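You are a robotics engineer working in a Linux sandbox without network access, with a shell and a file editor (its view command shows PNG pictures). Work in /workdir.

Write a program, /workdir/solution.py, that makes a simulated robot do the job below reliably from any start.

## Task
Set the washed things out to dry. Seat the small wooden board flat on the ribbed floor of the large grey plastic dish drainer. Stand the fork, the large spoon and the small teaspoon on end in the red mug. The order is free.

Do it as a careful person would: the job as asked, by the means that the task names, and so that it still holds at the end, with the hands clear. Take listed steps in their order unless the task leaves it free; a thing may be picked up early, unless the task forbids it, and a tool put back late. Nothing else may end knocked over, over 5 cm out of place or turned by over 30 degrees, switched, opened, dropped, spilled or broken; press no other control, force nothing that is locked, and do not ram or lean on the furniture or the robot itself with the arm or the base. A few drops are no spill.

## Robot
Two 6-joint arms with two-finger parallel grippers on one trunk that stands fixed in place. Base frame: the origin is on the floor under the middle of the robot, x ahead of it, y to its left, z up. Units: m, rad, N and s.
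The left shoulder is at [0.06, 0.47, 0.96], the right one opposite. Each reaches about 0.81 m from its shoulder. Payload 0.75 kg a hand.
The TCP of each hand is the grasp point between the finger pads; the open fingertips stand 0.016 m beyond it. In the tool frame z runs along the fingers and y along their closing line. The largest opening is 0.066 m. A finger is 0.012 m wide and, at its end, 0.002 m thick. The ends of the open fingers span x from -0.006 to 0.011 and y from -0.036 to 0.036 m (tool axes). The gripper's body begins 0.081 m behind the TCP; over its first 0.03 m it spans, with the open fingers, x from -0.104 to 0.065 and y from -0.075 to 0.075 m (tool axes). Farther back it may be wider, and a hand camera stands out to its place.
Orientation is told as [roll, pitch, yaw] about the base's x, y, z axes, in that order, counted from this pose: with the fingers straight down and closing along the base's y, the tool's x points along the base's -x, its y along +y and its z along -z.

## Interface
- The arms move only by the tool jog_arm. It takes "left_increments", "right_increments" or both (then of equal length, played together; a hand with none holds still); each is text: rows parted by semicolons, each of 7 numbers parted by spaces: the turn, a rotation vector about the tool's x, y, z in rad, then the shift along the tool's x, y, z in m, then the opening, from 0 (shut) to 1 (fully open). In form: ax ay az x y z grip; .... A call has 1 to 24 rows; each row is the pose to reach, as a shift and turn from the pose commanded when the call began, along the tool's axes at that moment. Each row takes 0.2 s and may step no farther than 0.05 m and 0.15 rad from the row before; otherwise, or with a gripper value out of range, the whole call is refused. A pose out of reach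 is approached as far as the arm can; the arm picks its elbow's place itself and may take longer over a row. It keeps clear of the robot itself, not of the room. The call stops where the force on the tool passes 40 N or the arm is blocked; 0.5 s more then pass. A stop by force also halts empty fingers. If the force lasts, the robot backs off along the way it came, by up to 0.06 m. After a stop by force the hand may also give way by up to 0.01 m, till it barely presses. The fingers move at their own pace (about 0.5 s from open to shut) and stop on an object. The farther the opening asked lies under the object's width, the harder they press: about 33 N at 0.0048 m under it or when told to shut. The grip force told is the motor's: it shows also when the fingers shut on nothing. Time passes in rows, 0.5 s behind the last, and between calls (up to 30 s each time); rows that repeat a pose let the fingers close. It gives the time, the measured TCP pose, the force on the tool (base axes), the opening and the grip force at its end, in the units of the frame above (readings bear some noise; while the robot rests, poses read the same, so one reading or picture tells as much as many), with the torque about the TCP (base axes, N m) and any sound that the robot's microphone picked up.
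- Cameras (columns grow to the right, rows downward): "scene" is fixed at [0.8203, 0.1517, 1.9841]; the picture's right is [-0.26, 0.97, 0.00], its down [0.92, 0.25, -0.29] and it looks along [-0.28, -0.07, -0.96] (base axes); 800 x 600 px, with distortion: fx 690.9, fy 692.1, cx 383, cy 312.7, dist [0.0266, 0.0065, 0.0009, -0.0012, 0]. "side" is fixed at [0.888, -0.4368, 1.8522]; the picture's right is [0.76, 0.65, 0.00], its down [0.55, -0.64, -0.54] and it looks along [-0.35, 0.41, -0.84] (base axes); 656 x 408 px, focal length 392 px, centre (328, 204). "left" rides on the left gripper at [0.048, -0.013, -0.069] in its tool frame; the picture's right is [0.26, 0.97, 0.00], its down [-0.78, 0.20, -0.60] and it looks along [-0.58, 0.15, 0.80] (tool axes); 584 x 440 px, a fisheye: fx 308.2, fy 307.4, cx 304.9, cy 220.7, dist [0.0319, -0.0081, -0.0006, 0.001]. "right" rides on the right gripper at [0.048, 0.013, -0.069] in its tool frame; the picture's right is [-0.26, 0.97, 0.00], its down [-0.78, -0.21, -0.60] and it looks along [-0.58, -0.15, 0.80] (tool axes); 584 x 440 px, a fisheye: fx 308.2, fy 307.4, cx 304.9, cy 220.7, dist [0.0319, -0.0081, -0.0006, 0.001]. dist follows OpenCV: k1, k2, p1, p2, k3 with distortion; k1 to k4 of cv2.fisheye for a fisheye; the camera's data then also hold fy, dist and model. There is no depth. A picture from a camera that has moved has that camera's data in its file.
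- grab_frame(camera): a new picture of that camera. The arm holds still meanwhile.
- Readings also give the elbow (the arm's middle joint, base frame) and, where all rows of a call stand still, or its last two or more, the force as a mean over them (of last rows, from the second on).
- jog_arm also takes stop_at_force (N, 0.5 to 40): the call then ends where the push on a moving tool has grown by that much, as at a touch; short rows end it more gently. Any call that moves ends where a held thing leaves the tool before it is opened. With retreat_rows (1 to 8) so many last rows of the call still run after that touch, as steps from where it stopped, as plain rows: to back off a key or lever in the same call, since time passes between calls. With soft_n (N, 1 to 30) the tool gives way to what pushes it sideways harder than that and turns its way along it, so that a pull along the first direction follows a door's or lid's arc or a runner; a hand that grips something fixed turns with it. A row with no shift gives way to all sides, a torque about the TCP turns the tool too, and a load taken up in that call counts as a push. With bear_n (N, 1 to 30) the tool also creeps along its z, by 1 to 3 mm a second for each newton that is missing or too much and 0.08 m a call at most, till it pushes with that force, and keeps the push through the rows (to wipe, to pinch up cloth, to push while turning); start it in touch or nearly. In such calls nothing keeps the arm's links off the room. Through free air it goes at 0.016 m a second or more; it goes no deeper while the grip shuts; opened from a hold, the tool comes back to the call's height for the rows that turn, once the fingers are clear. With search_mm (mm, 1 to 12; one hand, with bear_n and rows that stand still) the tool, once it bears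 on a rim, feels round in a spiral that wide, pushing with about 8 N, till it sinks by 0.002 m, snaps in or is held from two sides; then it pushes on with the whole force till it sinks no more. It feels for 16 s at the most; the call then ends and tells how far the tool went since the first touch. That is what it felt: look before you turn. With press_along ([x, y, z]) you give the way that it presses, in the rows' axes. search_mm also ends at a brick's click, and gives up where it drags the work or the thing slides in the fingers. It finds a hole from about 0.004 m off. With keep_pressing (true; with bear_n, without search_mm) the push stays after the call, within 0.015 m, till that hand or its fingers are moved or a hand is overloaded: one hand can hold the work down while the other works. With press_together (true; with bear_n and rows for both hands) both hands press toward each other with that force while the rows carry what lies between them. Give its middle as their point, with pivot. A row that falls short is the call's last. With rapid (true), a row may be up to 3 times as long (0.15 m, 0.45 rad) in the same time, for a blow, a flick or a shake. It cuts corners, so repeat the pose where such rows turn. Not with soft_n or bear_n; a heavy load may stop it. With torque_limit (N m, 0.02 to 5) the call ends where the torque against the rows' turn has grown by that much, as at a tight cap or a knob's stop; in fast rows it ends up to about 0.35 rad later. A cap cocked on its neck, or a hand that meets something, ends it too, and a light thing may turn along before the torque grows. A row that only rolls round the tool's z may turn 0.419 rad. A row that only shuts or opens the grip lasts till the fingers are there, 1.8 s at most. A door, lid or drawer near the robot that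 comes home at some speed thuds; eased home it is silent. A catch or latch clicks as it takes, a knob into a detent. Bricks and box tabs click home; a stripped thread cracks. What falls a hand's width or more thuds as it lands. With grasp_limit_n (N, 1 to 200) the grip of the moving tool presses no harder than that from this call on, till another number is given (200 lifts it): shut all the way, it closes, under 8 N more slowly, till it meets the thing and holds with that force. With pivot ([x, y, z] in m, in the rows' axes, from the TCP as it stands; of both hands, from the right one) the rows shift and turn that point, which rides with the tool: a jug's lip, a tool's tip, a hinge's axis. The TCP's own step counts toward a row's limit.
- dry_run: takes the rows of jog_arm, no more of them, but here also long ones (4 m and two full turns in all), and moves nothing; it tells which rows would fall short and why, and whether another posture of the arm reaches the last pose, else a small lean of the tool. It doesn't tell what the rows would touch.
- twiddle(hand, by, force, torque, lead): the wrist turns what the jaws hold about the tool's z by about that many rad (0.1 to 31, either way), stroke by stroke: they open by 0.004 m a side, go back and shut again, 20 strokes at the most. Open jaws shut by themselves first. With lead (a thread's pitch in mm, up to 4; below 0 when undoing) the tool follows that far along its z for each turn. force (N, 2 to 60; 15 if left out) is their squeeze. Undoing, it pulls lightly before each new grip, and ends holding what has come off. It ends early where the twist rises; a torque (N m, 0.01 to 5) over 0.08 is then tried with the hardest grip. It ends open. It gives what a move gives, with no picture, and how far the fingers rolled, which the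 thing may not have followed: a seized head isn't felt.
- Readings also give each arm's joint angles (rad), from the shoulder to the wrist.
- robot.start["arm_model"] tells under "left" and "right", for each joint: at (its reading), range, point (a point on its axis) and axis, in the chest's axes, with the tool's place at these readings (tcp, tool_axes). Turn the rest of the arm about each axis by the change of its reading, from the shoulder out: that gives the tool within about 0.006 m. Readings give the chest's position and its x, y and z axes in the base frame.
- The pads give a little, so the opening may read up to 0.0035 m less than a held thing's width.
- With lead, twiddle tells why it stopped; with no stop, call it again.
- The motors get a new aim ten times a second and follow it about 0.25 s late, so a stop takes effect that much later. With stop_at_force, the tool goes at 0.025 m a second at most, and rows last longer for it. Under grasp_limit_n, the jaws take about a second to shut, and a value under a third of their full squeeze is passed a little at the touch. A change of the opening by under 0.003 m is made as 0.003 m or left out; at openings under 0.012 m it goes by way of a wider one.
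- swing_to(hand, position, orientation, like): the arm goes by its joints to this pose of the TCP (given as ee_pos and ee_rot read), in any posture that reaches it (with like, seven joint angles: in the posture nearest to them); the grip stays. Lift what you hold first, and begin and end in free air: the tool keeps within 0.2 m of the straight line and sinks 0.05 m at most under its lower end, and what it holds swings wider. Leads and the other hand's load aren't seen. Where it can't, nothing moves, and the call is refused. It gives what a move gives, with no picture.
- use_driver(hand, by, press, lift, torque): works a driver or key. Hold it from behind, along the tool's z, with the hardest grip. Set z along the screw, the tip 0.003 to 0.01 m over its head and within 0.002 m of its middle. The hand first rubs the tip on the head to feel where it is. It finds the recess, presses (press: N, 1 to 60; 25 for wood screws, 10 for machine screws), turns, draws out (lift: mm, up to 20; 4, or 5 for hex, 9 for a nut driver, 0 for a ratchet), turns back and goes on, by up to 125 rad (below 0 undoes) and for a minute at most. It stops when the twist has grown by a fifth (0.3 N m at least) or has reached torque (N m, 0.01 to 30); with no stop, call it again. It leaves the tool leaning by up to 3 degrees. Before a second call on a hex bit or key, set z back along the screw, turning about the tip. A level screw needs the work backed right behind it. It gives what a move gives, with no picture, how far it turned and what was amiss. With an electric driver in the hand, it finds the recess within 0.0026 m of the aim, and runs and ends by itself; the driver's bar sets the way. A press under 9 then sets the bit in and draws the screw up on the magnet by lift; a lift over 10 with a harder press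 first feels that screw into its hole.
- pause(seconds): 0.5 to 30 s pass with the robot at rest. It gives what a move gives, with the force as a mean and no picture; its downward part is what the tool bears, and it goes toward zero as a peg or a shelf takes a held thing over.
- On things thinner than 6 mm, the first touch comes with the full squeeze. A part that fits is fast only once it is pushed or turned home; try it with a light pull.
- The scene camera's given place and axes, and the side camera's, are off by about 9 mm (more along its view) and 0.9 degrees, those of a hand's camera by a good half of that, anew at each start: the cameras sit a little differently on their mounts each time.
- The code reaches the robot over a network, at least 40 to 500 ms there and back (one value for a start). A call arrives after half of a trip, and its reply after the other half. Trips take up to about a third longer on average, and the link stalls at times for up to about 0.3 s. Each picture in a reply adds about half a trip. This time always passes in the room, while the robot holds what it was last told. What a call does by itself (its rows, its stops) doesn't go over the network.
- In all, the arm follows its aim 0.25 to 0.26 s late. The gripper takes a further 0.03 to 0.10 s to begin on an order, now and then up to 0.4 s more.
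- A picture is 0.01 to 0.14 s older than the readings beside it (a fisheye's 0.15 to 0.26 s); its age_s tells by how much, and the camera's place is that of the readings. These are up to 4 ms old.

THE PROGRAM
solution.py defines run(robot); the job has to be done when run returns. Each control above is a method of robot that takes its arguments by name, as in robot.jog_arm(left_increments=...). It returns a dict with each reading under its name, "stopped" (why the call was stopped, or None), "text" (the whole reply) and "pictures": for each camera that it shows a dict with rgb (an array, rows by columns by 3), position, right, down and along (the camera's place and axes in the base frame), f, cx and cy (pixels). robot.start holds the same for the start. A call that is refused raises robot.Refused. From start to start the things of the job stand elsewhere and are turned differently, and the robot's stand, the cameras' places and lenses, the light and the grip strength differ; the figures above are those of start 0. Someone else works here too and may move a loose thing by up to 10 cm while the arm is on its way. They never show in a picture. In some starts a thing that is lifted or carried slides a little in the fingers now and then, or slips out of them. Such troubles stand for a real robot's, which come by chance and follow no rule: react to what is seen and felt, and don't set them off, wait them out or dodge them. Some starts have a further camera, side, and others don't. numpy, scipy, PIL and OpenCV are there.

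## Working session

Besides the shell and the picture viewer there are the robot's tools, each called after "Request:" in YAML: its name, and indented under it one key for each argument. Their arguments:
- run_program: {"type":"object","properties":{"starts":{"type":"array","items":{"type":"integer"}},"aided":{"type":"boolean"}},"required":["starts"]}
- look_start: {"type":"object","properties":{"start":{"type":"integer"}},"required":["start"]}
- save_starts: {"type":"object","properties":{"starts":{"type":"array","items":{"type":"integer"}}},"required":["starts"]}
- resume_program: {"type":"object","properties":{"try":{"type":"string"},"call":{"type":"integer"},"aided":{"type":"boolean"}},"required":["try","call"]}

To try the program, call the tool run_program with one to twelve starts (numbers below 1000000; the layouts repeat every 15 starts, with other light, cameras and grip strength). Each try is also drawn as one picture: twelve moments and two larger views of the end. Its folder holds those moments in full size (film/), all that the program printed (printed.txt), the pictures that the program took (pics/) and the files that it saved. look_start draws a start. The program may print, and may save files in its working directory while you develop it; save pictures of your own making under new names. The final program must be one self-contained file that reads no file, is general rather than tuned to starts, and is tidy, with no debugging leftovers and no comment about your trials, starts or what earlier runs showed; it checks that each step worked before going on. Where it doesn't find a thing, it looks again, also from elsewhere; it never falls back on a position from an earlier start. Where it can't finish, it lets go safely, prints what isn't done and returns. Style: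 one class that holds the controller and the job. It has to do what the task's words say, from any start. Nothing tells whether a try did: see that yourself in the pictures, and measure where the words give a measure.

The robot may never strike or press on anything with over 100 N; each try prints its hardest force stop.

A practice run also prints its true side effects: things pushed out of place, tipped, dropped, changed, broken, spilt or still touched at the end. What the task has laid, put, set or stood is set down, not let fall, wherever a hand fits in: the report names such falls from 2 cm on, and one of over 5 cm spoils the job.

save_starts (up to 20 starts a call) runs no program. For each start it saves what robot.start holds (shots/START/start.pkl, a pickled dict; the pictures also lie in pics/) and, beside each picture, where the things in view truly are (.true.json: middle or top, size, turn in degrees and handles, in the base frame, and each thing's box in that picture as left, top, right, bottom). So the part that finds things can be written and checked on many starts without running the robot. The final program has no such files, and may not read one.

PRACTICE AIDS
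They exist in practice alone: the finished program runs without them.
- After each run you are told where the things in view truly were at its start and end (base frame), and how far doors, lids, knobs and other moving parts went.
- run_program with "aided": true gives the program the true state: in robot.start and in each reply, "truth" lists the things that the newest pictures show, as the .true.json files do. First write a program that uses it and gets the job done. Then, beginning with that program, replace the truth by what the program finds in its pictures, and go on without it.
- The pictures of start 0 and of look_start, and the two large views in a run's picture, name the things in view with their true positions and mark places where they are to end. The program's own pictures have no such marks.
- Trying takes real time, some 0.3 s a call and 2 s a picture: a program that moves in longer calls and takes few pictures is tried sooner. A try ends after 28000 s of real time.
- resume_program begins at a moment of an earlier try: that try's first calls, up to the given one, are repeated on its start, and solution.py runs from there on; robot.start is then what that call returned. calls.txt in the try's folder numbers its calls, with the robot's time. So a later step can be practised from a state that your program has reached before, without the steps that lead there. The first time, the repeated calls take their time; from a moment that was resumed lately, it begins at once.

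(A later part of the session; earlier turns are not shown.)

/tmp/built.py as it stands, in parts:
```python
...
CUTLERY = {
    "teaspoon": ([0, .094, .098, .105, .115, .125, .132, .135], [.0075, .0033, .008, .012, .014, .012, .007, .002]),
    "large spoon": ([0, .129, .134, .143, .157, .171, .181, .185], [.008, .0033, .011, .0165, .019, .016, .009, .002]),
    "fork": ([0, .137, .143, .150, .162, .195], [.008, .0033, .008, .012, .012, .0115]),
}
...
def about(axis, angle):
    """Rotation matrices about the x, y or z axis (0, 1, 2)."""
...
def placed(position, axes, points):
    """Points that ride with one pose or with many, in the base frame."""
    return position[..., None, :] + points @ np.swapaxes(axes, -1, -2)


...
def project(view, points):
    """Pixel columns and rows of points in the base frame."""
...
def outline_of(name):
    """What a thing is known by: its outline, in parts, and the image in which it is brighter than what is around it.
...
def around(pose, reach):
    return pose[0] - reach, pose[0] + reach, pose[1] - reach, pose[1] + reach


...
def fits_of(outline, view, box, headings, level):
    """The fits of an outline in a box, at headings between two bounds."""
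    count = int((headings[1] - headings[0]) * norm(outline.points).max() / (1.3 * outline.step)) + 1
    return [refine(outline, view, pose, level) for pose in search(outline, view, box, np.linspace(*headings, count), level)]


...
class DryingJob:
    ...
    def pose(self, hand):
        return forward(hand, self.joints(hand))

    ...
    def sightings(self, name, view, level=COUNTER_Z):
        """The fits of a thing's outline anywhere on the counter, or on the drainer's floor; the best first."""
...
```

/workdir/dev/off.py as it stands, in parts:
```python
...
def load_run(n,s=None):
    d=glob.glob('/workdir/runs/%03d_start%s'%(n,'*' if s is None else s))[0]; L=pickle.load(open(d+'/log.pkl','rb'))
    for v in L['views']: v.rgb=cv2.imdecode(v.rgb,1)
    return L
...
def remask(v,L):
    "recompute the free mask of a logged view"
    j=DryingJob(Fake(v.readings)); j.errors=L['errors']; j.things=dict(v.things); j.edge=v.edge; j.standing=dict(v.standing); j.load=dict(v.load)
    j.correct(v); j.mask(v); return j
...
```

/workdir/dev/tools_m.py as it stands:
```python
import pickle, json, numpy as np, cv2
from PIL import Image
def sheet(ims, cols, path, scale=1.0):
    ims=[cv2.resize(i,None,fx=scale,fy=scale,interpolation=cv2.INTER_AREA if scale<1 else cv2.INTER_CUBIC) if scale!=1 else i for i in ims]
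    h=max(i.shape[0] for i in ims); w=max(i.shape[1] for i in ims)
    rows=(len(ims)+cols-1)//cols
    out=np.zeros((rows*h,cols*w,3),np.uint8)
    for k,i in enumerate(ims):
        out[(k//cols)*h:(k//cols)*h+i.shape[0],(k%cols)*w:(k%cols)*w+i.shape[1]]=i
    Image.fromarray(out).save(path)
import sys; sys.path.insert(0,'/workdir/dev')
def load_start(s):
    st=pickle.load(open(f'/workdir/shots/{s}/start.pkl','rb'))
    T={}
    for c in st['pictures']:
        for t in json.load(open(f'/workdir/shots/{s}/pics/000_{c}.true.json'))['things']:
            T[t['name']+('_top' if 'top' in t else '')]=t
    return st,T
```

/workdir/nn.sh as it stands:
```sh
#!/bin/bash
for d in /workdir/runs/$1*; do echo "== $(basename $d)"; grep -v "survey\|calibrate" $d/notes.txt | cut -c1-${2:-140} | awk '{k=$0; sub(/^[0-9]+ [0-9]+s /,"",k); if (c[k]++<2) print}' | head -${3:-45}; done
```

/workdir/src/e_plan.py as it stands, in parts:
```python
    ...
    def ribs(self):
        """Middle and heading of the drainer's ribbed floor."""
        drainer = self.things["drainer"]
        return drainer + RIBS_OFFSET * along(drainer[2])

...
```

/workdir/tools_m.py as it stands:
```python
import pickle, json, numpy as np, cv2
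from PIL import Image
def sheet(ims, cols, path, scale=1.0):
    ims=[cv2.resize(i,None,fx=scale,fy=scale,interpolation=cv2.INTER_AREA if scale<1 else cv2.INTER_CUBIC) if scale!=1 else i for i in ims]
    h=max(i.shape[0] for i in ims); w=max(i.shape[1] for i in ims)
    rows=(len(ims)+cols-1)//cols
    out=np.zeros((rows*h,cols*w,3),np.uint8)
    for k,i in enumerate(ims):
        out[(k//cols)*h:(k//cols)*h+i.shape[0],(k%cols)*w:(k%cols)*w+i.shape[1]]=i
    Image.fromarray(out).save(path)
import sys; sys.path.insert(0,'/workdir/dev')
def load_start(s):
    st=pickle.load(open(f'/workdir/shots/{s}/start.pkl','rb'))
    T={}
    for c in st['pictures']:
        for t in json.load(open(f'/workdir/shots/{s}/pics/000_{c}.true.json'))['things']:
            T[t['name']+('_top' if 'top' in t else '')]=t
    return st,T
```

Request:
run_program:
  starts: [17,23,24,25,26,27,28]
  aided: true

```text
start 17: the program ran to its end; ended at 450 s after 250 calls; force stops 0; side effects: none; picture: runs/023_start17/film.png
truly, at the start (base frame, m): small board middle [0.524, 0.042, 0.904], turned -30.0 degrees; plastic dish drainer top [0.702, 0.315, 0.92], turned -96.0 degrees; teaspoon middle [0.613, -0.311, 0.904], turned 110.0 degrees; mug top [0.51, -0.21, 0.905], turned 0.0 degrees; fork middle [0.524, -0.45, 0.904], turned 143.0 degrees; dessert spoon middle [0.639, -0.102, 0.904], turned 101.0 degrees; mug middle [0.527, -0.21, 0.946], turned 0.0 degrees; dishwasher power button middle [0.404, -0.225, 0.776], slid to -0.0 (shut 0.0, open 0.003); dishwasher programme dial middle [0.414, 0.02, 0.772], turned to -0.0 degrees (shut 0.0, open 120.0); dishwasher start button middle [0.407, -0.18, 0.753], slid to -0.0 (shut 0.0, open 0.003); dishwasher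 half load button middle [0.409, -0.142, 0.753], slid to -0.0 (shut 0.0, open 0.003); dishwasher cancel button middle [0.412, -0.105, 0.753], slid to -0.0 (shut 0.0, open 0.003)
truly, at the end (base frame, m): small board middle [0.731, 0.316, 0.924], turned -1.0 degrees; plastic dish drainer top [0.702, 0.315, 0.92], turned -96.0 degrees; teaspoon middle [0.529, -0.202, 0.97], turned 112.0 degrees; mug top [0.51, -0.21, 0.905], turned 0.0 degrees; fork middle [0.525, -0.199, 0.994], turned 131.0 degrees; dessert spoon middle [0.522, -0.188, 0.989], turned -40.0 degrees; mixer bottle middle [0.237, -0.786, 1.056], turned -140.0 degrees; mug middle [0.527, -0.21, 0.946], turned 0.0 degrees; sports bottle cap middle [0.547, -0.785, 1.106], turned 150.0 degrees; mixer bottle middle [0.347, -0.838, 1.056], turned -152.0 degrees; sports bottle cap middle [0.487, -0.821, 1.106], turned -145.0 degrees; sports bottle middle [0.547, -0.785, 1.001], turned 150.0 degrees; sports bottle middle [0.08, -0.76, 1.001], turned -170.0 degrees; sports bottle middle [0.487, -0.821, 1.001], turned -145.0 degrees; drink bottle middle [0.427, -0.858, 1.011], turned -150.0 degrees; dishwasher power button middle [0.404, -0.225, 0.776], slid to -0.0 (shut 0.0, open 0.003)
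truly, parts that move: dishwasher power button slides from 0 (shut) to 3 (open) mm: -0 at the start, -0 to -0 on the way, -0 at the end; dishwasher programme dial turns from 0 (shut) to 120 (open) degrees: -0 at the start, -0 to -0 on the way, -0 at the end; dishwasher start button slides from 0 (shut) to 3 (open) mm: -0 at the start, -0 to -0 on the way, -0 at the end; dishwasher half load button slides from 0 (shut) to 3 (open) mm: -0 at the start, -0 to -0 on the way, -0 at the end; dishwasher cancel button slides from 0 (shut) to 3 (open) mm: -0 at the start, -0 to -0 on the way, -0 at the end

start 23: the program ran to its end; ended at 418 s after 269 calls; force stops 0; side effects: none; picture: runs/023_start23/film.png
truly, at the start (base frame, m): small board middle [0.535, 0.094, 0.904], turned 76.0 degrees; plastic dish drainer top [0.702, 0.365, 0.92], turned -96.0 degrees; teaspoon middle [0.532, -0.269, 0.904], turned 79.0 degrees; mug top [0.593, -0.169, 0.905], turned -7.0 degrees; fork middle [0.507, -0.382, 0.904], turned -53.0 degrees; dessert spoon middle [0.52, -0.05, 0.904], turned -90.0 degrees; mug middle [0.61, -0.171, 0.946], turned -7.0 degrees; dishwasher power button middle [0.404, -0.175, 0.776], slid to -0.0 (shut 0.0, open 0.003); dishwasher programme dial middle [0.414, 0.07, 0.772], turned to -0.0 degrees (shut 0.0, open 120.0); dishwasher start button middle [0.407, -0.13, 0.753], slid to -0.0 (shut 0.0, open 0.003); dishwasher cancel button middle [0.412, -0.055, 0.753], slid to -0.0 (shut 0.0, open 0.003); dishwasher half load button middle [0.409, -0.092, 0.753], slid to -0.0 (shut 0.0, open 0.003)
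truly, at the end (base frame, m): small board middle [0.715, 0.375, 0.924], turned 105.0 degrees; plastic dish drainer top [0.702, 0.365, 0.92], turned -96.0 degrees; teaspoon middle [0.586, -0.167, 0.972], turned 96.0 degrees; mug top [0.593, -0.169, 0.905], turned -7.0 degrees; fork middle [0.605, -0.149, 0.999], turned 150.0 degrees; dessert spoon middle [0.609, -0.144, 0.994], turned 150.0 degrees; mixer bottle cap middle [0.237, -0.736, 1.208], turned -140.0 degrees; mixer bottle middle [0.237, -0.736, 1.056], turned -140.0 degrees; mixer bottle middle [0.347, -0.788, 1.056], turned -152.0 degrees; sports bottle cap middle [0.08, -0.71, 1.106], turned -170.0 degrees; sports bottle cap middle [0.487, -0.771, 1.106], turned -145.0 degrees; sports bottle cap middle [0.547, -0.735, 1.106], turned 150.0 degrees; drink bottle cap middle [0.427, -0.808, 1.127], turned -150.0 degrees; sports bottle middle [0.08, -0.71, 1.001], turned -170.0 degrees; sports bottle middle [0.487, -0.771, 1.001], turned -145.0 degrees; sports bottle middle [0.547, -0.735, 1.001], turned 150.0 degrees
truly, parts that move: dishwasher power button slides from 0 (shut) to 3 (open) mm: -0 at the start, -0 to -0 on the way, -0 at the end; dishwasher programme dial turns from 0 (shut) to 120 (open) degrees: -0 at the start, -0 to -0 on the way, -0 at the end; dishwasher start button slides from 0 (shut) to 3 (open) mm: -0 at the start, -0 to -0 on the way, -0 at the end; dishwasher cancel button slides from 0 (shut) to 3 (open) mm: -0 at the start, -0 to -0 on the way, -0 at the end; dishwasher half load button slides from 0 (shut) to 3 (open) mm: -0 at the start, -0 to -0 on the way, -0 at the end

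start 24: the program ran to its end; ended at 328 s after 189 calls; force stops 0; side effects: none; picture: runs/023_start24/film.png
truly, at the start (base frame, m): small board middle [0.515, 0.086, 0.904], turned -6.0 degrees; plastic dish drainer top [0.702, 0.365, 0.92], turned -96.0 degrees; teaspoon middle [0.497, -0.246, 0.904], turned -45.0 degrees; mug top [0.655, -0.165, 0.905], turned 146.0 degrees; fork middle [0.493, -0.461, 0.904], turned -18.0 degrees; dessert spoon middle [0.52, -0.05, 0.904], turned -90.0 degrees; dishwasher power button middle [0.404, -0.175, 0.776], slid to -0.0 (shut 0.0, open 0.003); plastic dish drainer middle [0.732, 0.362, 0.949], turned -96.0 degrees; dishwasher start button middle [0.407, -0.13, 0.753], slid to -0.0 (shut 0.0, open 0.003); mug middle [0.641, -0.155, 0.946], turned 146.0 degrees; dishwasher half load button middle [0.409, -0.092, 0.753], slid to -0.0 (shut 0.0, open 0.003); draining mat middle [0.755, 0.51, 0.906], turned -92.0 degrees; drip towel middle [0.755, 0.51, 0.902], turned -92.0 degrees; dishwasher cancel button middle [0.412, -0.055, 0.753], slid to -0.0 (shut 0.0, open 0.003)
truly, at the end (base frame, m): small board middle [0.73, 0.365, 0.924], turned -6.0 degrees; plastic dish drainer top [0.702, 0.365, 0.92], turned -96.0 degrees; teaspoon middle [0.678, -0.162, 0.971], turned 86.0 degrees; fork middle [0.624, -0.165, 1.002], turned 95.0 degrees; dessert spoon middle [0.676, -0.161, 0.994], turned 100.0 degrees; mixer bottle middle [0.237, -0.736, 1.056], turned -140.0 degrees; mixer bottle middle [0.347, -0.788, 1.056], turned -152.0 degrees; sports bottle cap middle [0.487, -0.771, 1.106], turned -145.0 degrees; sports bottle cap middle [0.547, -0.735, 1.106], turned 150.0 degrees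; sports bottle middle [0.487, -0.771, 1.001], turned -145.0 degrees; sports bottle middle [0.547, -0.735, 1.001], turned 150.0 degrees; sports bottle middle [0.08, -0.71, 1.001], turned -170.0 degrees; drink bottle middle [0.427, -0.808, 1.011], turned -150.0 degrees; sports bottle cap middle [0.3, -0.88, 1.106], turned 180.0 degrees; mixer bottle middle [0.11, -0.82, 1.056], turned -160.0 degrees; sports bottle cap middle [0.405, -0.895, 1.106], turned -50.0 degrees
truly, parts that move: dishwasher power button slides from 0 (shut) to 3 (open) mm: -0 at the start, -0 to -0 on the way, -0 at the end; dishwasher start button slides from 0 (shut) to 3 (open) mm: -0 at the start, -0 to -0 on the way, -0 at the end; dishwasher half load button slides from 0 (shut) to 3 (open) mm: -0 at the start, -0 to -0 on the way, -0 at the end; dishwasher cancel button slides from 0 (shut) to 3 (open) mm: -0 at the start, -0 to -0 on the way, -0 at the end; dishwasher programme dial turns from 0 (shut) to 120 (open) degrees: -0 at the start, -0 to -0 on the way, -0 at the end

start 25: the program ran to its end; ended at 363 s after 214 calls; force stops 0; side effects: none; picture: runs/023_start25/film.png
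truly, at the start (base frame, m): small board middle [0.533, 0.031, 0.904], turned 139.0 degrees; plastic dish drainer top [0.702, 0.315, 0.92], turned -96.0 degrees; teaspoon middle [0.626, -0.33, 0.904], turned 178.0 degrees; mug top [0.58, -0.181, 0.905], turned -16.0 degrees; fork middle [0.508, -0.479, 0.904], turned 126.0 degrees; dessert spoon middle [0.52, -0.1, 0.904], turned -90.0 degrees; mug middle [0.597, -0.186, 0.946], turned -16.0 degrees; dishwasher power button middle [0.404, -0.225, 0.776], slid to -0.0 (shut 0.0, open 0.003); dishwasher start button middle [0.407, -0.18, 0.753], slid to -0.0 (shut 0.0, open 0.003); dishwasher half load button middle [0.409, -0.142, 0.753], slid to -0.0 (shut 0.0, open 0.003); plastic dish drainer middle [0.732, 0.312, 0.949], turned -96.0 degrees; dishwasher cancel button middle [0.412, -0.105, 0.753], slid to -0.0 (shut 0.0, open 0.003); draining mat middle [0.755, 0.46, 0.906], turned -92.0 degrees; drip towel middle [0.755, 0.46, 0.902], turned -92.0 degrees; wire dish rack middle [0.732, 0.668, 0.948], turned -96.0 degrees; dishwasher programme dial middle [0.414, 0.02, 0.772], turned to -0.0 degrees (shut 0.0, open 120.0)
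truly, at the end (base frame, m): small board middle [0.742, 0.316, 0.924], turned 177.0 degrees; plastic dish drainer top [0.702, 0.315, 0.92], turned -96.0 degrees; teaspoon middle [0.584, -0.164, 0.972], turned 147.0 degrees; fork middle [0.568, -0.213, 1.0], turned 158.0 degrees; dessert spoon middle [0.597, -0.156, 0.996], turned 147.0 degrees; mixer bottle middle [0.237, -0.786, 1.056], turned -140.0 degrees; mixer bottle middle [0.347, -0.838, 1.056], turned -152.0 degrees; sports bottle cap middle [0.547, -0.785, 1.106], turned 150.0 degrees; sports bottle cap middle [0.487, -0.821, 1.106], turned -145.0 degrees; sports bottle middle [0.08, -0.76, 1.001], turned -170.0 degrees; sports bottle middle [0.547, -0.785, 1.001], turned 150.0 degrees; sports bottle middle [0.487, -0.821, 1.001], turned -145.0 degrees; drink bottle middle [0.427, -0.858, 1.011], turned -150.0 degrees; mug middle [0.597, -0.186, 0.946], turned -16.0 degrees
truly, parts that move: dishwasher power button slides from 0 (shut) to 3 (open) mm: -0 at the start, -0 to -0 on the way, -0 at the end; dishwasher start button slides from 0 (shut) to 3 (open) mm: -0 at the start, -0 to -0 on the way, -0 at the end; dishwasher half load button slides from 0 (shut) to 3 (open) mm: -0 at the start, -0 to -0 on the way, -0 at the end; dishwasher cancel button slides from 0 (shut) to 3 (open) mm: -0 at the start, -0 to -0 on the way, -0 at the end; dishwasher programme dial turns from 0 (shut) to 120 (open) degrees: -0 at the start, -0 to -0 on the way, -0 at the end

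start 26: the program ran to its end; ended at 297 s after 184 calls; force stops 0; side effects: none; picture: runs/023_start26/film.png
truly, at the start (base frame, m): small board middle [0.525, 0.037, 0.904], turned -150.0 degrees; plastic dish drainer top [0.702, 0.315, 0.92], turned -96.0 degrees; teaspoon middle [0.498, -0.33, 0.904], turned -137.0 degrees; fork middle [0.528, -0.522, 0.904], turned 50.0 degrees; dessert spoon middle [0.619, -0.163, 0.904], turned -1.0 degrees; mug middle [0.507, -0.134, 0.946], turned 148.0 degrees; dishwasher power button middle [0.404, -0.225, 0.776], slid to -0.0 (shut 0.0, open 0.003); dishwasher start button middle [0.407, -0.18, 0.753], slid to -0.0 (shut 0.0, open 0.003); plastic dish drainer middle [0.732, 0.312, 0.949], turned -96.0 degrees; dishwasher half load button middle [0.409, -0.142, 0.753], slid to -0.0 (shut 0.0, open 0.003); dishwasher cancel button middle [0.412, -0.105, 0.753], slid to -0.0 (shut 0.0, open 0.003); draining mat middle [0.755, 0.46, 0.906], turned -92.0 degrees; drip towel middle [0.755, 0.46, 0.902], turned -92.0 degrees; wire dish rack middle [0.732, 0.668, 0.948], turned -96.0 degrees
truly, at the end (base frame, m): small board middle [0.737, 0.308, 0.924], turned 167.0 degrees; plastic dish drainer top [0.702, 0.315, 0.92], turned -96.0 degrees; teaspoon middle [0.498, -0.33, 0.904], turned -137.0 degrees; mug top [0.521, -0.142, 0.905], turned 149.0 degrees; fork middle [0.538, -0.126, 0.995], turned 103.0 degrees; dessert spoon middle [0.546, -0.13, 0.992], turned 103.0 degrees; mixer bottle middle [0.237, -0.786, 1.056], turned -140.0 degrees; sports bottle cap middle [0.08, -0.76, 1.106], turned -170.0 degrees; sports bottle cap middle [0.547, -0.785, 1.106], turned 150.0 degrees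; mixer bottle middle [0.347, -0.838, 1.056], turned -152.0 degrees; sports bottle cap middle [0.487, -0.821, 1.106], turned -145.0 degrees; drink bottle cap middle [0.427, -0.858, 1.127], turned -150.0 degrees; sports bottle middle [0.08, -0.76, 1.001], turned -170.0 degrees; sports bottle middle [0.547, -0.785, 1.001], turned 150.0 degrees; sports bottle middle [0.487, -0.821, 1.001], turned -145.0 degrees; mug middle [0.507, -0.133, 0.946], turned 149.0 degrees
truly, parts that move: dishwasher power button slides from 0 (shut) to 3 (open) mm: -0 at the start, -0 to -0 on the way, -0 at the end; dishwasher start button slides from 0 (shut) to 3 (open) mm: -0 at the start, -0 to -0 on the way, -0 at the end; dishwasher half load button slides from 0 (shut) to 3 (open) mm: -0 at the start, -0 to -0 on the way, -0 at the end; dishwasher cancel button slides from 0 (shut) to 3 (open) mm: -0 at the start, -0 to -0 on the way, -0 at the end; dishwasher programme dial turns from 0 (shut) to 120 (open) degrees: -0 at the start, -0 to -0 on the way, -0 at the end

start 27: the program ran to its end; ended at 399 s after 238 calls; force stops 0; side effects: none; picture: runs/023_start27/film.png
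truly, at the start (base frame, m): small board middle [0.579, 0.076, 0.904], turned -146.0 degrees; plastic dish drainer top [0.702, 0.365, 0.92], turned -96.0 degrees; teaspoon middle [0.51, -0.27, 0.904], turned -90.0 degrees; mug top [0.57, -0.156, 0.905], turned -9.0 degrees; fork middle [0.552, -0.445, 0.904], turned 110.0 degrees; dessert spoon middle [0.52, -0.05, 0.904], turned -90.0 degrees; mug middle [0.587, -0.159, 0.946], turned -9.0 degrees; dishwasher power button middle [0.404, -0.175, 0.776], slid to -0.0 (shut 0.0, open 0.003); dishwasher start button middle [0.407, -0.13, 0.753], slid to -0.0 (shut 0.0, open 0.003); dishwasher half load button middle [0.409, -0.092, 0.753], slid to -0.0 (shut 0.0, open 0.003); dishwasher cancel button middle [0.412, -0.055, 0.753], slid to -0.0 (shut 0.0, open 0.003)
truly, at the end (base frame, m): small board middle [0.734, 0.362, 0.924], turned 173.0 degrees; plastic dish drainer top [0.702, 0.365, 0.92], turned -96.0 degrees; teaspoon middle [0.575, -0.145, 0.969], turned 149.0 degrees; mug top [0.57, -0.156, 0.905], turned -9.0 degrees; fork middle [0.578, -0.143, 0.995], turned 148.0 degrees; dessert spoon middle [0.589, -0.133, 0.993], turned 149.0 degrees; mixer bottle middle [0.237, -0.736, 1.056], turned -140.0 degrees; mixer bottle cap middle [0.347, -0.788, 1.208], turned -152.0 degrees; mixer bottle middle [0.347, -0.788, 1.056], turned -152.0 degrees; sports bottle cap middle [0.487, -0.771, 1.106], turned -145.0 degrees; sports bottle cap middle [0.08, -0.71, 1.106], turned -170.0 degrees; sports bottle cap middle [0.546, -0.735, 1.106], turned 150.0 degrees; drink bottle cap middle [0.426, -0.808, 1.127], turned -150.0 degrees; sports bottle middle [0.487, -0.771, 1.001], turned -145.0 degrees; sports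 bottle middle [0.08, -0.71, 1.001], turned -170.0 degrees; sports bottle middle [0.546, -0.735, 1.001], turned 150.0 degrees
truly, parts that move: dishwasher power button slides from 0 (shut) to 3 (open) mm: -0 at the start, -0 to -0 on the way, -0 at the end; dishwasher start button slides from 0 (shut) to 3 (open) mm: -0 at the start, -0 to -0 on the way, -0 at the end; dishwasher half load button slides from 0 (shut) to 3 (open) mm: -0 at the start, -0 to -0 on the way, -0 at the end; dishwasher cancel button slides from 0 (shut) to 3 (open) mm: -0 at the start, -0 to -0 on the way, -0 at the end; dishwasher programme dial turns from 0 (shut) to 120 (open) degrees: -0 at the start, -0 to -0 on the way, -0 at the end

start 28: the program ran to its end; ended at 397 s after 207 calls; force stops 0; side effects: none; picture: runs/023_start28/film.png
truly, at the start (base frame, m): small board middle [0.523, 0.025, 0.904], turned 151.0 degrees; plastic dish drainer top [0.702, 0.315, 0.92], turned -96.0 degrees; teaspoon middle [0.611, -0.359, 0.904], turned 43.0 degrees; mug top [0.59, -0.225, 0.905], turned -171.0 degrees; fork middle [0.621, -0.491, 0.904], turned 113.0 degrees; dessert spoon middle [0.589, -0.106, 0.904], turned -99.0 degrees; mug middle [0.573, -0.228, 0.946], turned -171.0 degrees; dishwasher power button middle [0.404, -0.225, 0.776], slid to -0.0 (shut 0.0, open 0.003); dishwasher start button middle [0.407, -0.18, 0.753], slid to -0.0 (shut 0.0, open 0.003); plastic dish drainer middle [0.732, 0.312, 0.949], turned -96.0 degrees; dishwasher half load button middle [0.409, -0.142, 0.753], slid to -0.0 (shut 0.0, open 0.003); draining mat middle [0.755, 0.46, 0.906], turned -92.0 degrees; drip towel middle [0.755, 0.46, 0.902], turned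 -92.0 degrees; dishwasher cancel button middle [0.412, -0.105, 0.753], slid to -0.0 (shut 0.0, open 0.003); wire dish rack middle [0.732, 0.668, 0.948], turned -96.0 degrees
truly, at the end (base frame, m): small board middle [0.727, 0.313, 0.924], turned 179.0 degrees; plastic dish drainer top [0.702, 0.315, 0.92], turned -96.0 degrees; teaspoon middle [0.602, -0.218, 0.972], turned 109.0 degrees; mug top [0.589, -0.226, 0.905], turned -171.0 degrees; fork middle [0.567, -0.249, 1.002], turned 136.0 degrees; dessert spoon middle [0.615, -0.216, 0.997], turned 106.0 degrees; mixer bottle middle [0.237, -0.786, 1.056], turned -140.0 degrees; sports bottle cap middle [0.547, -0.785, 1.106], turned 150.0 degrees; mixer bottle middle [0.347, -0.838, 1.056], turned -152.0 degrees; sports bottle cap middle [0.487, -0.821, 1.106], turned -145.0 degrees; drink bottle cap middle [0.427, -0.858, 1.127], turned -150.0 degrees; mug middle [0.572, -0.228, 0.946], turned -171.0 degrees; sports bottle middle [0.547, -0.785, 1.001], turned 150.0 degrees; sports bottle middle [0.08, -0.76, 1.001], turned -170.0 degrees; sports bottle middle [0.487, -0.821, 1.001], turned -145.0 degrees; drink bottle middle [0.427, -0.858, 1.011], turned -150.0 degrees
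truly, parts that move: dishwasher power button slides from 0 (shut) to 3 (open) mm: -0 at the start, -0 to -0 on the way, -0 at the end; dishwasher start button slides from 0 (shut) to 3 (open) mm: -0 at the start, -0 to -0 on the way, -0 at the end; dishwasher half load button slides from 0 (shut) to 3 (open) mm: -0 at the start, -0 to -0 on the way, -0 at the end; dishwasher cancel button slides from 0 (shut) to 3 (open) mm: -0 at the start, -0 to -0 on the way, -0 at the end; dishwasher programme dial turns from 0 (shut) to 120 (open) degrees: -0 at the start, -0 to -0 on the way, -0 at the end
```

```bash
cd /workdir; ./nn.sh 023 150 60 | grep -v "s stand \|s lay \|insertion\|END\|namespace\| left \[" | cut -d' ' -f1,3- | sed 's/  */ /g'
```

```text
==
50 errs edge 0.4515 dr[ 1 -7 0] mu[-2 -6 0] bo[-1 -6 -1] la[-2 -7 -1] fo[-5 -5 -1] te[-4 -7 -1]
50 draw board (0.0, 0.0, 0.46, 0.0, 0.035)
70 pinch (-0.012, 0.0, -1.571, 1.0, 0.026, 0.007)
81 laying [0. 0.01 0.8 0.3 0.008 0.005]
83 board entry [0.688, 0.323, 1.063] 46 1.011 dev [-10. 1. 7.] -1.4
92 board out [0.731, 0.316, 0.924] 0 0.92 -10.1
98 take teaspoon (1.0, 0.117, -0.3, 3.142, 0.0, 0.0, 0.023)
109 STOP stopped in row 7 (right hand): the held thing left the tool; the commanded pose is now the measured one
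109 Trying anew: stopped in row 7 (right hand): the held thing left the tool; the commanded pose is now the measured one
113 take teaspoon (1.0, 0.117, -0.3, 3.142, 0.0, 0.0, 0.023)
124 put_down 
134 take teaspoon (1.0, 0.117, 0.1, 0.0, 0.0, 0.0, 0.024)
150 teaspoon hover [0.525, -0.206, 1.086] 83 1.019 dev [ 2. -4. 3.] low 1.018 tilt 83 0.7
164 draw large spoon (4.0, -0.75, 0.62, -0.785, 0.014)
182 take large spoon (0.0, 0.117, 0.5, 0.0, 0.0, 0.0, 0.018)
199 large spoon hover [0.51, -0.211, 1.109] 78 1.018 dev [ 4. -2. 2.] low 1.015 tilt 83 -0.7
204 STOP stopped in row 4 (right hand): the held thing left the tool; the commanded pose is now the measured one
204 Trying anew: stopped in row 4 (right hand): the held thing left the tool; the commanded pose is now the measured one
218 BAD [('large spoon', array([286., 323., 13.]))]
218 take fork (1.0, 0.117, 0.1, 0.0, 0.0, 0.0, 0.03)
235 fork hover [0.509, -0.21, 1.108] 83 1.01 dev [-5. -3. 4.] low 1.017 tilt 83 -2.4
249 BAD [('large spoon', array([290., 318., -50.]))]
==
50 errs edge 0.4515 dr[-8 10 1] mu[-1 10 -3] bo[-4 8 1] fo[2 9 0] te[0 9 1] la[-2 9 1]
50 BAD [('drainer', array([-8., 10., 1.]))]
50 draw board (0.0, 0.0, 0.3, 0.0, 0.038)
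67 BAD [('drainer', array([-8., 10., 1.]))]
67 pinch (-0.036, 0.0, 1.571, 0.0, 0.026, 0.007)
77 laying [0.2 0. 0.8 0.3 0.018 0.009]
79 board entry [0.669, 0.36, 1.064] 46 1.018 dev [-10. 5. 2.] -12.0
86 board out [0.715, 0.375, 0.924] 0 0.92 -10.6
116 MISSING ['board']
116 take teaspoon (1.0, 0.101, -0.2, 0.0, -0.12, 0.0, 0.018)
122 see teaspoon right [-0. 0. 0.] a0.53 s23 true err [-1. 9.]
127 put_down 
164 MISSING ['board']
164 take large spoon (1.0, 0.117, 0.4, 0.0, 0.0, 0.0, 0.03)
181 large spoon hover [0.605, -0.152, 1.107] 83 1.014 dev [-3. 8. -7.] low 1.014 tilt 83 -1.8
199 take fork (1.0, 0.117, 0.1, 0.0, 0.0, 0.0, 0.03)
202 see fork right [-4. -3. -0.] a0.83 s64 true err [-2. 6.]
215 fork hover [0.595, -0.167, 1.114] 84 1.016 dev [-2. 9. -5.] low 1.018 tilt 84 2.2
233 take teaspoon (1.0, 0.117, 0.2, 0.0, 0.0, 0.0, 0.03)
250 teaspoon hover [0.569, -0.17, 1.088] 97 1.02 dev [ 5. 9. -0.] low 1.016 tilt 83 -7.3
==
50 errs edge 0.4500 dr[-4 0 0] mu[-4 -1 -6] bo[-5 0 0] fo[-3 1 0] la[-5 -1 0] te[-4 -1 0]
50 draw board (0.0, 0.0, 0.3, 0.0, 0.038)
67 pinch (0.0, 0.0, 1.571, 0.0, 0.026, 0.008)
77 laying [0. 0.01 0.8 0.3 0.028 0.011]
80 board entry [0.684, 0.368, 1.071] 45 1.02 dev [1. 1. 4.] -2.0
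89 board out [0.73, 0.365, 0.924] 0 0.92 -9.5
95 take teaspoon (1.0, 0.117, 0.2, 0.0, 0.0, 0.0, 0.03)
113 teaspoon hover [0.669, -0.163, 1.085] 83 1.017 dev [ 4. -1. -2.] low 1.014 tilt 83 -1.5
127 take large spoon (1.0, 0.117, 0.4, 0.0, 0.0, 1.0, 0.03)
130 see large spoon right [ 8. 1. -0.] a0.82 s62 true err [ 4. -0.]
144 large spoon hover [0.653, -0.166, 1.114] 84 1.021 dev [ 6. -0. -4.] low 1.015 tilt 83 0.8
158 take fork (1.0, 0.117, 0.2, 0.0, 0.0, 0.0, 0.03)
161 see fork right [-1. -5. 0.] a0.84 s68 true err [-4. -4.]
174 fork hover [0.63, -0.165, 1.108] 97 1.01 dev [-5. -1. 0.] low 1.016 tilt 83 3.4
==
51 errs edge 0.4605 dr[7 0 0] mu[6 0 6] bo[ 7 -1 1] fo[ 6 -1 0] la[6 0 0] te[ 6 -1 0]
51 draw board (0.0, 0.0, 0.54, 0.0, 0.038)
71 pinch (-0.024, 0.0, 1.571, 1.0, 0.026, 0.009)
82 laying [0. 0.02 0.8 0.15 0.028 0.007]
84 board entry [0.694, 0.317, 1.065] 46 1.013 dev [-1. -6. 1.] -8.0
93 board out [0.742, 0.316, 0.924] 0 0.92 -10.3
99 take large spoon (1.0, 0.117, 0.2, 0.0, 0.0, 0.0, 0.027)
116 large spoon hover [0.591, -0.165, 1.106] 84 1.014 dev [-1. -7. -4.] low 1.014 tilt 83 -1.7
130 take teaspoon (1.0, 0.117, -0.4, 0.0, 0.12, 0.0, 0.03)
141 put_down 
151 take teaspoon (1.0, 0.117, 0.1, 0.0, 0.0, 0.0, 0.03)
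167 teaspoon hover [0.58, -0.177, 1.084] 84 1.017 dev [-0. -7. -5.] low 1.016 tilt 83 5.2
181 take fork (1.0, 0.117, 0.2, 0.0, 0.0, 0.0, 0.03)
184 see fork right [4. 3. 0.] a0.92 s58 true err [10. 2.]
199 fork hover [0.573, -0.2, 1.106] 99 1.009 dev [-5. -8. -0.] low 1.015 tilt 83 -2.3
==
57 errs edge 0.4470 dr[-8 -1 0] mu[-6 -3 2] bo[-7 -3 1] la[-6 -3 0] fo[-4 -7 -2] te[-5 -5 -1]
57 draw board (1.0, 0.0, 0.38, 0.0, 0.03)
75 pinch (0.036, -0.17, 1.571, 0.0, 0.026, 0.014)
86 laying [0. 0.02 0.8 0.3 0.018 0.01 ]
89 board entry [0.691, 0.317, 1.066] 46 1.015 dev [4. 3. 5.] 7.7
98 board out [0.737, 0.308, 0.924] 0 0.92 -10.7
104 take large spoon (1.0, 0.117, 0.7, 0.0, 0.0, 1.0, 0.03)
107 see large spoon right None 
107 Trying anew: the large spoon isn't where it was
109 take large spoon (1.0, 0.117, 0.2, 0.0, 0.0, 0.0, 0.03)
127 large spoon hover [0.53, -0.13, 1.115] 83 1.022 dev [ 6. -12. -5.] low 1.016 tilt 83 0.4
145 BAD [('large spoon', array([ -54., -207., 100.]))]
145 take large spoon (1.0, 0.117, 0.2, 0.0, 0.0, 0.0, 0.007)
148 see large spoon right [15. -2. 1.] a0.55 s31 true err [ -38. -209.]
148 Trying anew: the large spoon has moved
150 BAD [('large spoon', array([ -38., -209., 101.]))]
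150 take fork (1.0, 0.117, 0.2, 0.0, 0.0, 0.0, 0.03)
153 see fork right [-3. -8. 2.] a0.82 s61 true err [ -7. -14.]
167 fork hover [0.532, -0.129, 1.113] 85 1.015 dev [ -0. -13. -2.] low 1.016 tilt 83 -5.0
184 BAD [('large spoon', array([ -45., -199., 119.])), ('fork', array([ -57., -197., 119.]))]
==
71 errs edge 0.4500 dr[-14 12 1] mu[-2 8 9] la[-4 7 1] fo[1 9 0] te[-2 7 1] bo[-6 8 2]
71 BAD [('drainer', array([-14., 12., 1.]))]
71 draw board (2.0, 0.0, 0.38, 0.0, 0.036)
89 BAD [('drainer', array([-14., 12., 1.]))]
89 pinch (0.024, -0.17, 1.571, 0.0, 0.026, 0.008)
100 laying [0. 0.01 0.8 0.45 0.008 0.009]
103 board entry [0.679, 0.372, 1.065] 47 1.011 dev [-5. 8. 10.] -7.3
110 board out [0.734, 0.362, 0.924] 0 0.92 -8.2
116 take large spoon (1.0, 0.117, 0.5, 0.0, 0.0, 1.0, 0.03)
120 see large spoon right None 
120 Trying anew: the large spoon isn't where it was
123 take large spoon (1.0, 0.13, 0.7, 0.0, 0.0, 0.0, 0.013)
135 STOP stopped in row 5 (right hand): the held thing left the tool; the commanded pose is now the measured one
135 Trying anew: stopped in row 5 (right hand): the held thing left the tool; the commanded pose is now the measured one
140 BAD [('drainer', array([-13., 12., 1.]))]
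140 take large spoon (1.0, 0.13, 0.7, 0.0, 0.0, 0.0, 0.021)
161 large spoon hover [0.579, -0.146, 1.112] 84 1.019 dev [-1. 8. -8.] low 1.015 tilt 83 -6.6
175 take teaspoon (1.0, 0.117, 0.1, 0.0, 0.0, 0.0, 0.03)
194 teaspoon hover [0.571, -0.156, 1.087] 89 1.019 dev [ 4. 7. -2.] low 1.015 tilt 83 -2.8
208 take fork (1.0, 0.117, 0.1, 0.0, 0.0, 0.0, 0.03)
224 fork hover [0.566, -0.16, 1.11] 76 1.014 dev [-5. 6. -8.] low 1.017 tilt 76 -5.7
==
50 errs edge 0.4500 dr[-5 1 0] mu[-4 1 1] bo[-5 1 0] la[-5 1 1] fo[-3 1 0] te[-4 1 0]
50 draw board (0.0, 0.0, 0.46, 0.0, 0.038)
69 pinch (-0.012, 0.0, -1.571, 1.0, 0.026, 0.008)
80 laying [0. 0.01 0.8 0.3 0.028 0.011]
82 board entry [0.68, 0.317, 1.07] 46 1.018 dev [ 1. -2. 2.] -9.6
90 board out [0.727, 0.313, 0.924] 0 0.92 -8.8
96 take large spoon (1.0, 0.117, 0.5, 0.0, 0.0, 1.0, 0.03)
112 large spoon hover [0.609, -0.22, 1.112] 83 1.02 dev [ 7. 2. -2.] low 1.014 tilt 83 2.9
126 take teaspoon (1.0, 0.117, -0.1, 0.0, -0.12, 0.0, 0.03)
137 put_down 
145 take teaspoon (1.0, 0.117, 0.1, 0.0, 0.0, 0.0, 0.03)
161 teaspoon hover [0.591, -0.222, 1.085] 83 1.017 dev [4. 0. 2.] low 1.014 tilt 83 0.8
175 take fork (1.0, 0.117, -0.2, 3.142, 0.0, 0.0, 0.03)
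192 fork hover [0.57, -0.243, 1.111] 97 1.014 dev [ 2. -3. 1.] low 1.016 tilt 83 4.1
```

```bash
cd /workdir && export PYTHONPATH=$PYTHONPATH:/workdir; grep -h namespace runs/023*/notes.txt | sed 's/namespace//g; s/array//g; s/\(\.[0-9][0-9][0-9]\)[0-9]*/\1/g; s/  */ /g' | cut -c1-260; cat > t_.py <<'E'
import tools_m
from off import *
ims=[]
def draw(im,v,name,pose,level=.9,col=(0,255,0)):
    o=outline_of(name); P=project(v,placed(np.r_[pose[:2],level+np.mean(o.high)],about(2,pose[2]),o.points[::2]))
    for p in P: im[int(round(p[1]))%im.shape[0],int(round(p[0]))%im.shape[1]]=col
for s,n in ((26,145),(26,184),(17,218),(23,92)):
    L=load_run(23,s); v=[v for v in L['views'] if v.n<=n and v.camera=='scene' and v.tag.startswith('surv')][-1]; j=remask(v,L); im=v.rgb.copy(); print(s,v.n)
    for name in CUTLERY if s!=23 else ['board']:
        for f in (j.sightings(name,v) if s!=23 else fits_of(outline_of('board'),v,around(j.ribs(),.08),(-np.pi/2,np.pi/2),.92))[:3]:
            print('  ',name,f.pose,'v%.2f s%.0f a%.2f l%.2f'%(f.share,f.support,f.average,f.least),len(outline_of(name).points))
            if name in('large spoon',): draw(im,v,name,f.pose)
    c=project(v,np.array({26:[.52,-.25,.9],17:[.75,.05,.9],23:[.72,.36,.92]}[s])).astype(int); ims.append(im[max(c[1]-90,0):c[1]+90,max(c[0]-110,0):c[0]+110])
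sheet(ims,2,'pics/a.png',3)
E
python t_.py
```

```text
98 179s board (pose=([ 0.733, 0.309, -0.026]), share=1.0, support=79.233, average=0.911, least=0.882) (pose=([ 0.734, 0.308, -0.026]), share=1.0, support=76.237, average=0.888, least=0.817)
92 158s board (pose=([ 0.707, 0.384, -1.3 ]), share=1.0, support=72.380, average=0.858, least=0.741) (pose=([ 0.708, 0.386, -1.3 ]), share=0.958, support=41.454, average=0.632, least=0.292)
140 232s board (pose=([ 0.707, 0.384, -1.3 ]), share=1.0, support=72.419, average=0.859, least=0.747) (pose=([ 0.708, 0.386, -1.303]), share=0.937, support=40.753, average=0.634, least=0.299)
199 312s board (pose=([ 0.707, 0.384, -1.3 ]), share=1.0, support=72.319, average=0.858, least=0.748) (pose=([ 0.708, 0.386, -1.3 ]), share=0.951, support=41.799, average=0.638, least=0.312)
233 364s board (pose=([ 0.707, 0.384, -1.3 ]), share=1.0, support=72.511, average=0.859, least=0.746) (pose=([ 0.708, 0.386, -1.303]), share=0.947, support=41.906, average=0.640, least=0.300)
269 418s board (pose=([ 0.707, 0.384, -1.3 ]), share=1.0, support=72.594, average=0.860, least=0.750) (pose=([ 0.708, 0.386, -1.303]), share=0.948, support=42.784, average=0.646, least=0.311)
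95 171s board (pose=([ 0.726, 0.364, -0.11 ]), share=0.923, support=71.392, average=0.896, least=0.879) (pose=([ 0.727, 0.364, -0.107]), share=0.923, support=64.810, average=0.841, least=0.748)
99 174s board (pose=([ 0.749, 0.315, -0.055]), share=1.0, support=83.205, average=0.942, least=0.941) (pose=([ 0.749, 0.316, -0.055]), share=0.921, support=69.810, average=0.884, least=0.825)
104 169s board (pose=([ 0.73 , 0.307, -0.233]), share=0.928, support=75.667, average=0.929, least=0.930) (pose=([ 0.734, 0.306, -0.238]), share=0.940, support=66.852, average=0.848, least=0.772)
116 196s board (pose=([ 0.723, 0.372, -0.11 ]), share=0.772, support=57.010, average=0.867, least=0.794) (pose=([ 0.723, 0.373, -0.11 ]), share=0.938, support=51.429, average=0.721, least=0.492)
96 184s board (pose=([ 0.722, 0.315, -0.021]), share=1.0, support=75.547, average=0.883, least=0.840) (pose=([ 0.723, 0.315, -0.03 ]), share=0.995, support=61.672, average=0.777, least=0.594)
26 145
   teaspoon [ 0.546 -0.55   2.449] v1.00 s40 a0.69 l0.27 100
   teaspoon [ 0.522 -0.529  2.429] v1.00 s38 a0.67 l0.42 100
   teaspoon [ 0.547 -0.55  -0.68 ] v1.00 s31 a0.60 l0.40 100
   large spoon [ 0.521 -0.528  2.429] v0.94 s55 a0.71 l0.26 140
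   large spoon [ 0.485 -0.327 -0.849] v0.77 s41 a0.68 l0.34 140
   fork [ 0.524 -0.529  2.408] v0.94 s63 a0.75 l0.57 147
   fork [ 0.481 -0.323 -0.834] v0.73 s47 a0.73 l0.54 147
26 184
   large spoon [ 0.485 -0.328 -0.849] v0.77 s41 a0.67 l0.34 140
   fork [ 0.481 -0.323 -0.834] v0.73 s47 a0.73 l0.54 147
17 210
   teaspoon [ 0.511 -0.466 -2.241] v1.00 s44 a0.74 l0.64 100
   large spoon [ 0.516 -0.46  -2.232] v0.95 s51 a0.68 l0.27 140
   fork [ 0.519 -0.455 -2.236] v0.95 s74 a0.83 l0.63 147
23 88
   board [ 0.707  0.384 -1.3  ] v1.00 s72 a0.86 l0.74 128
```

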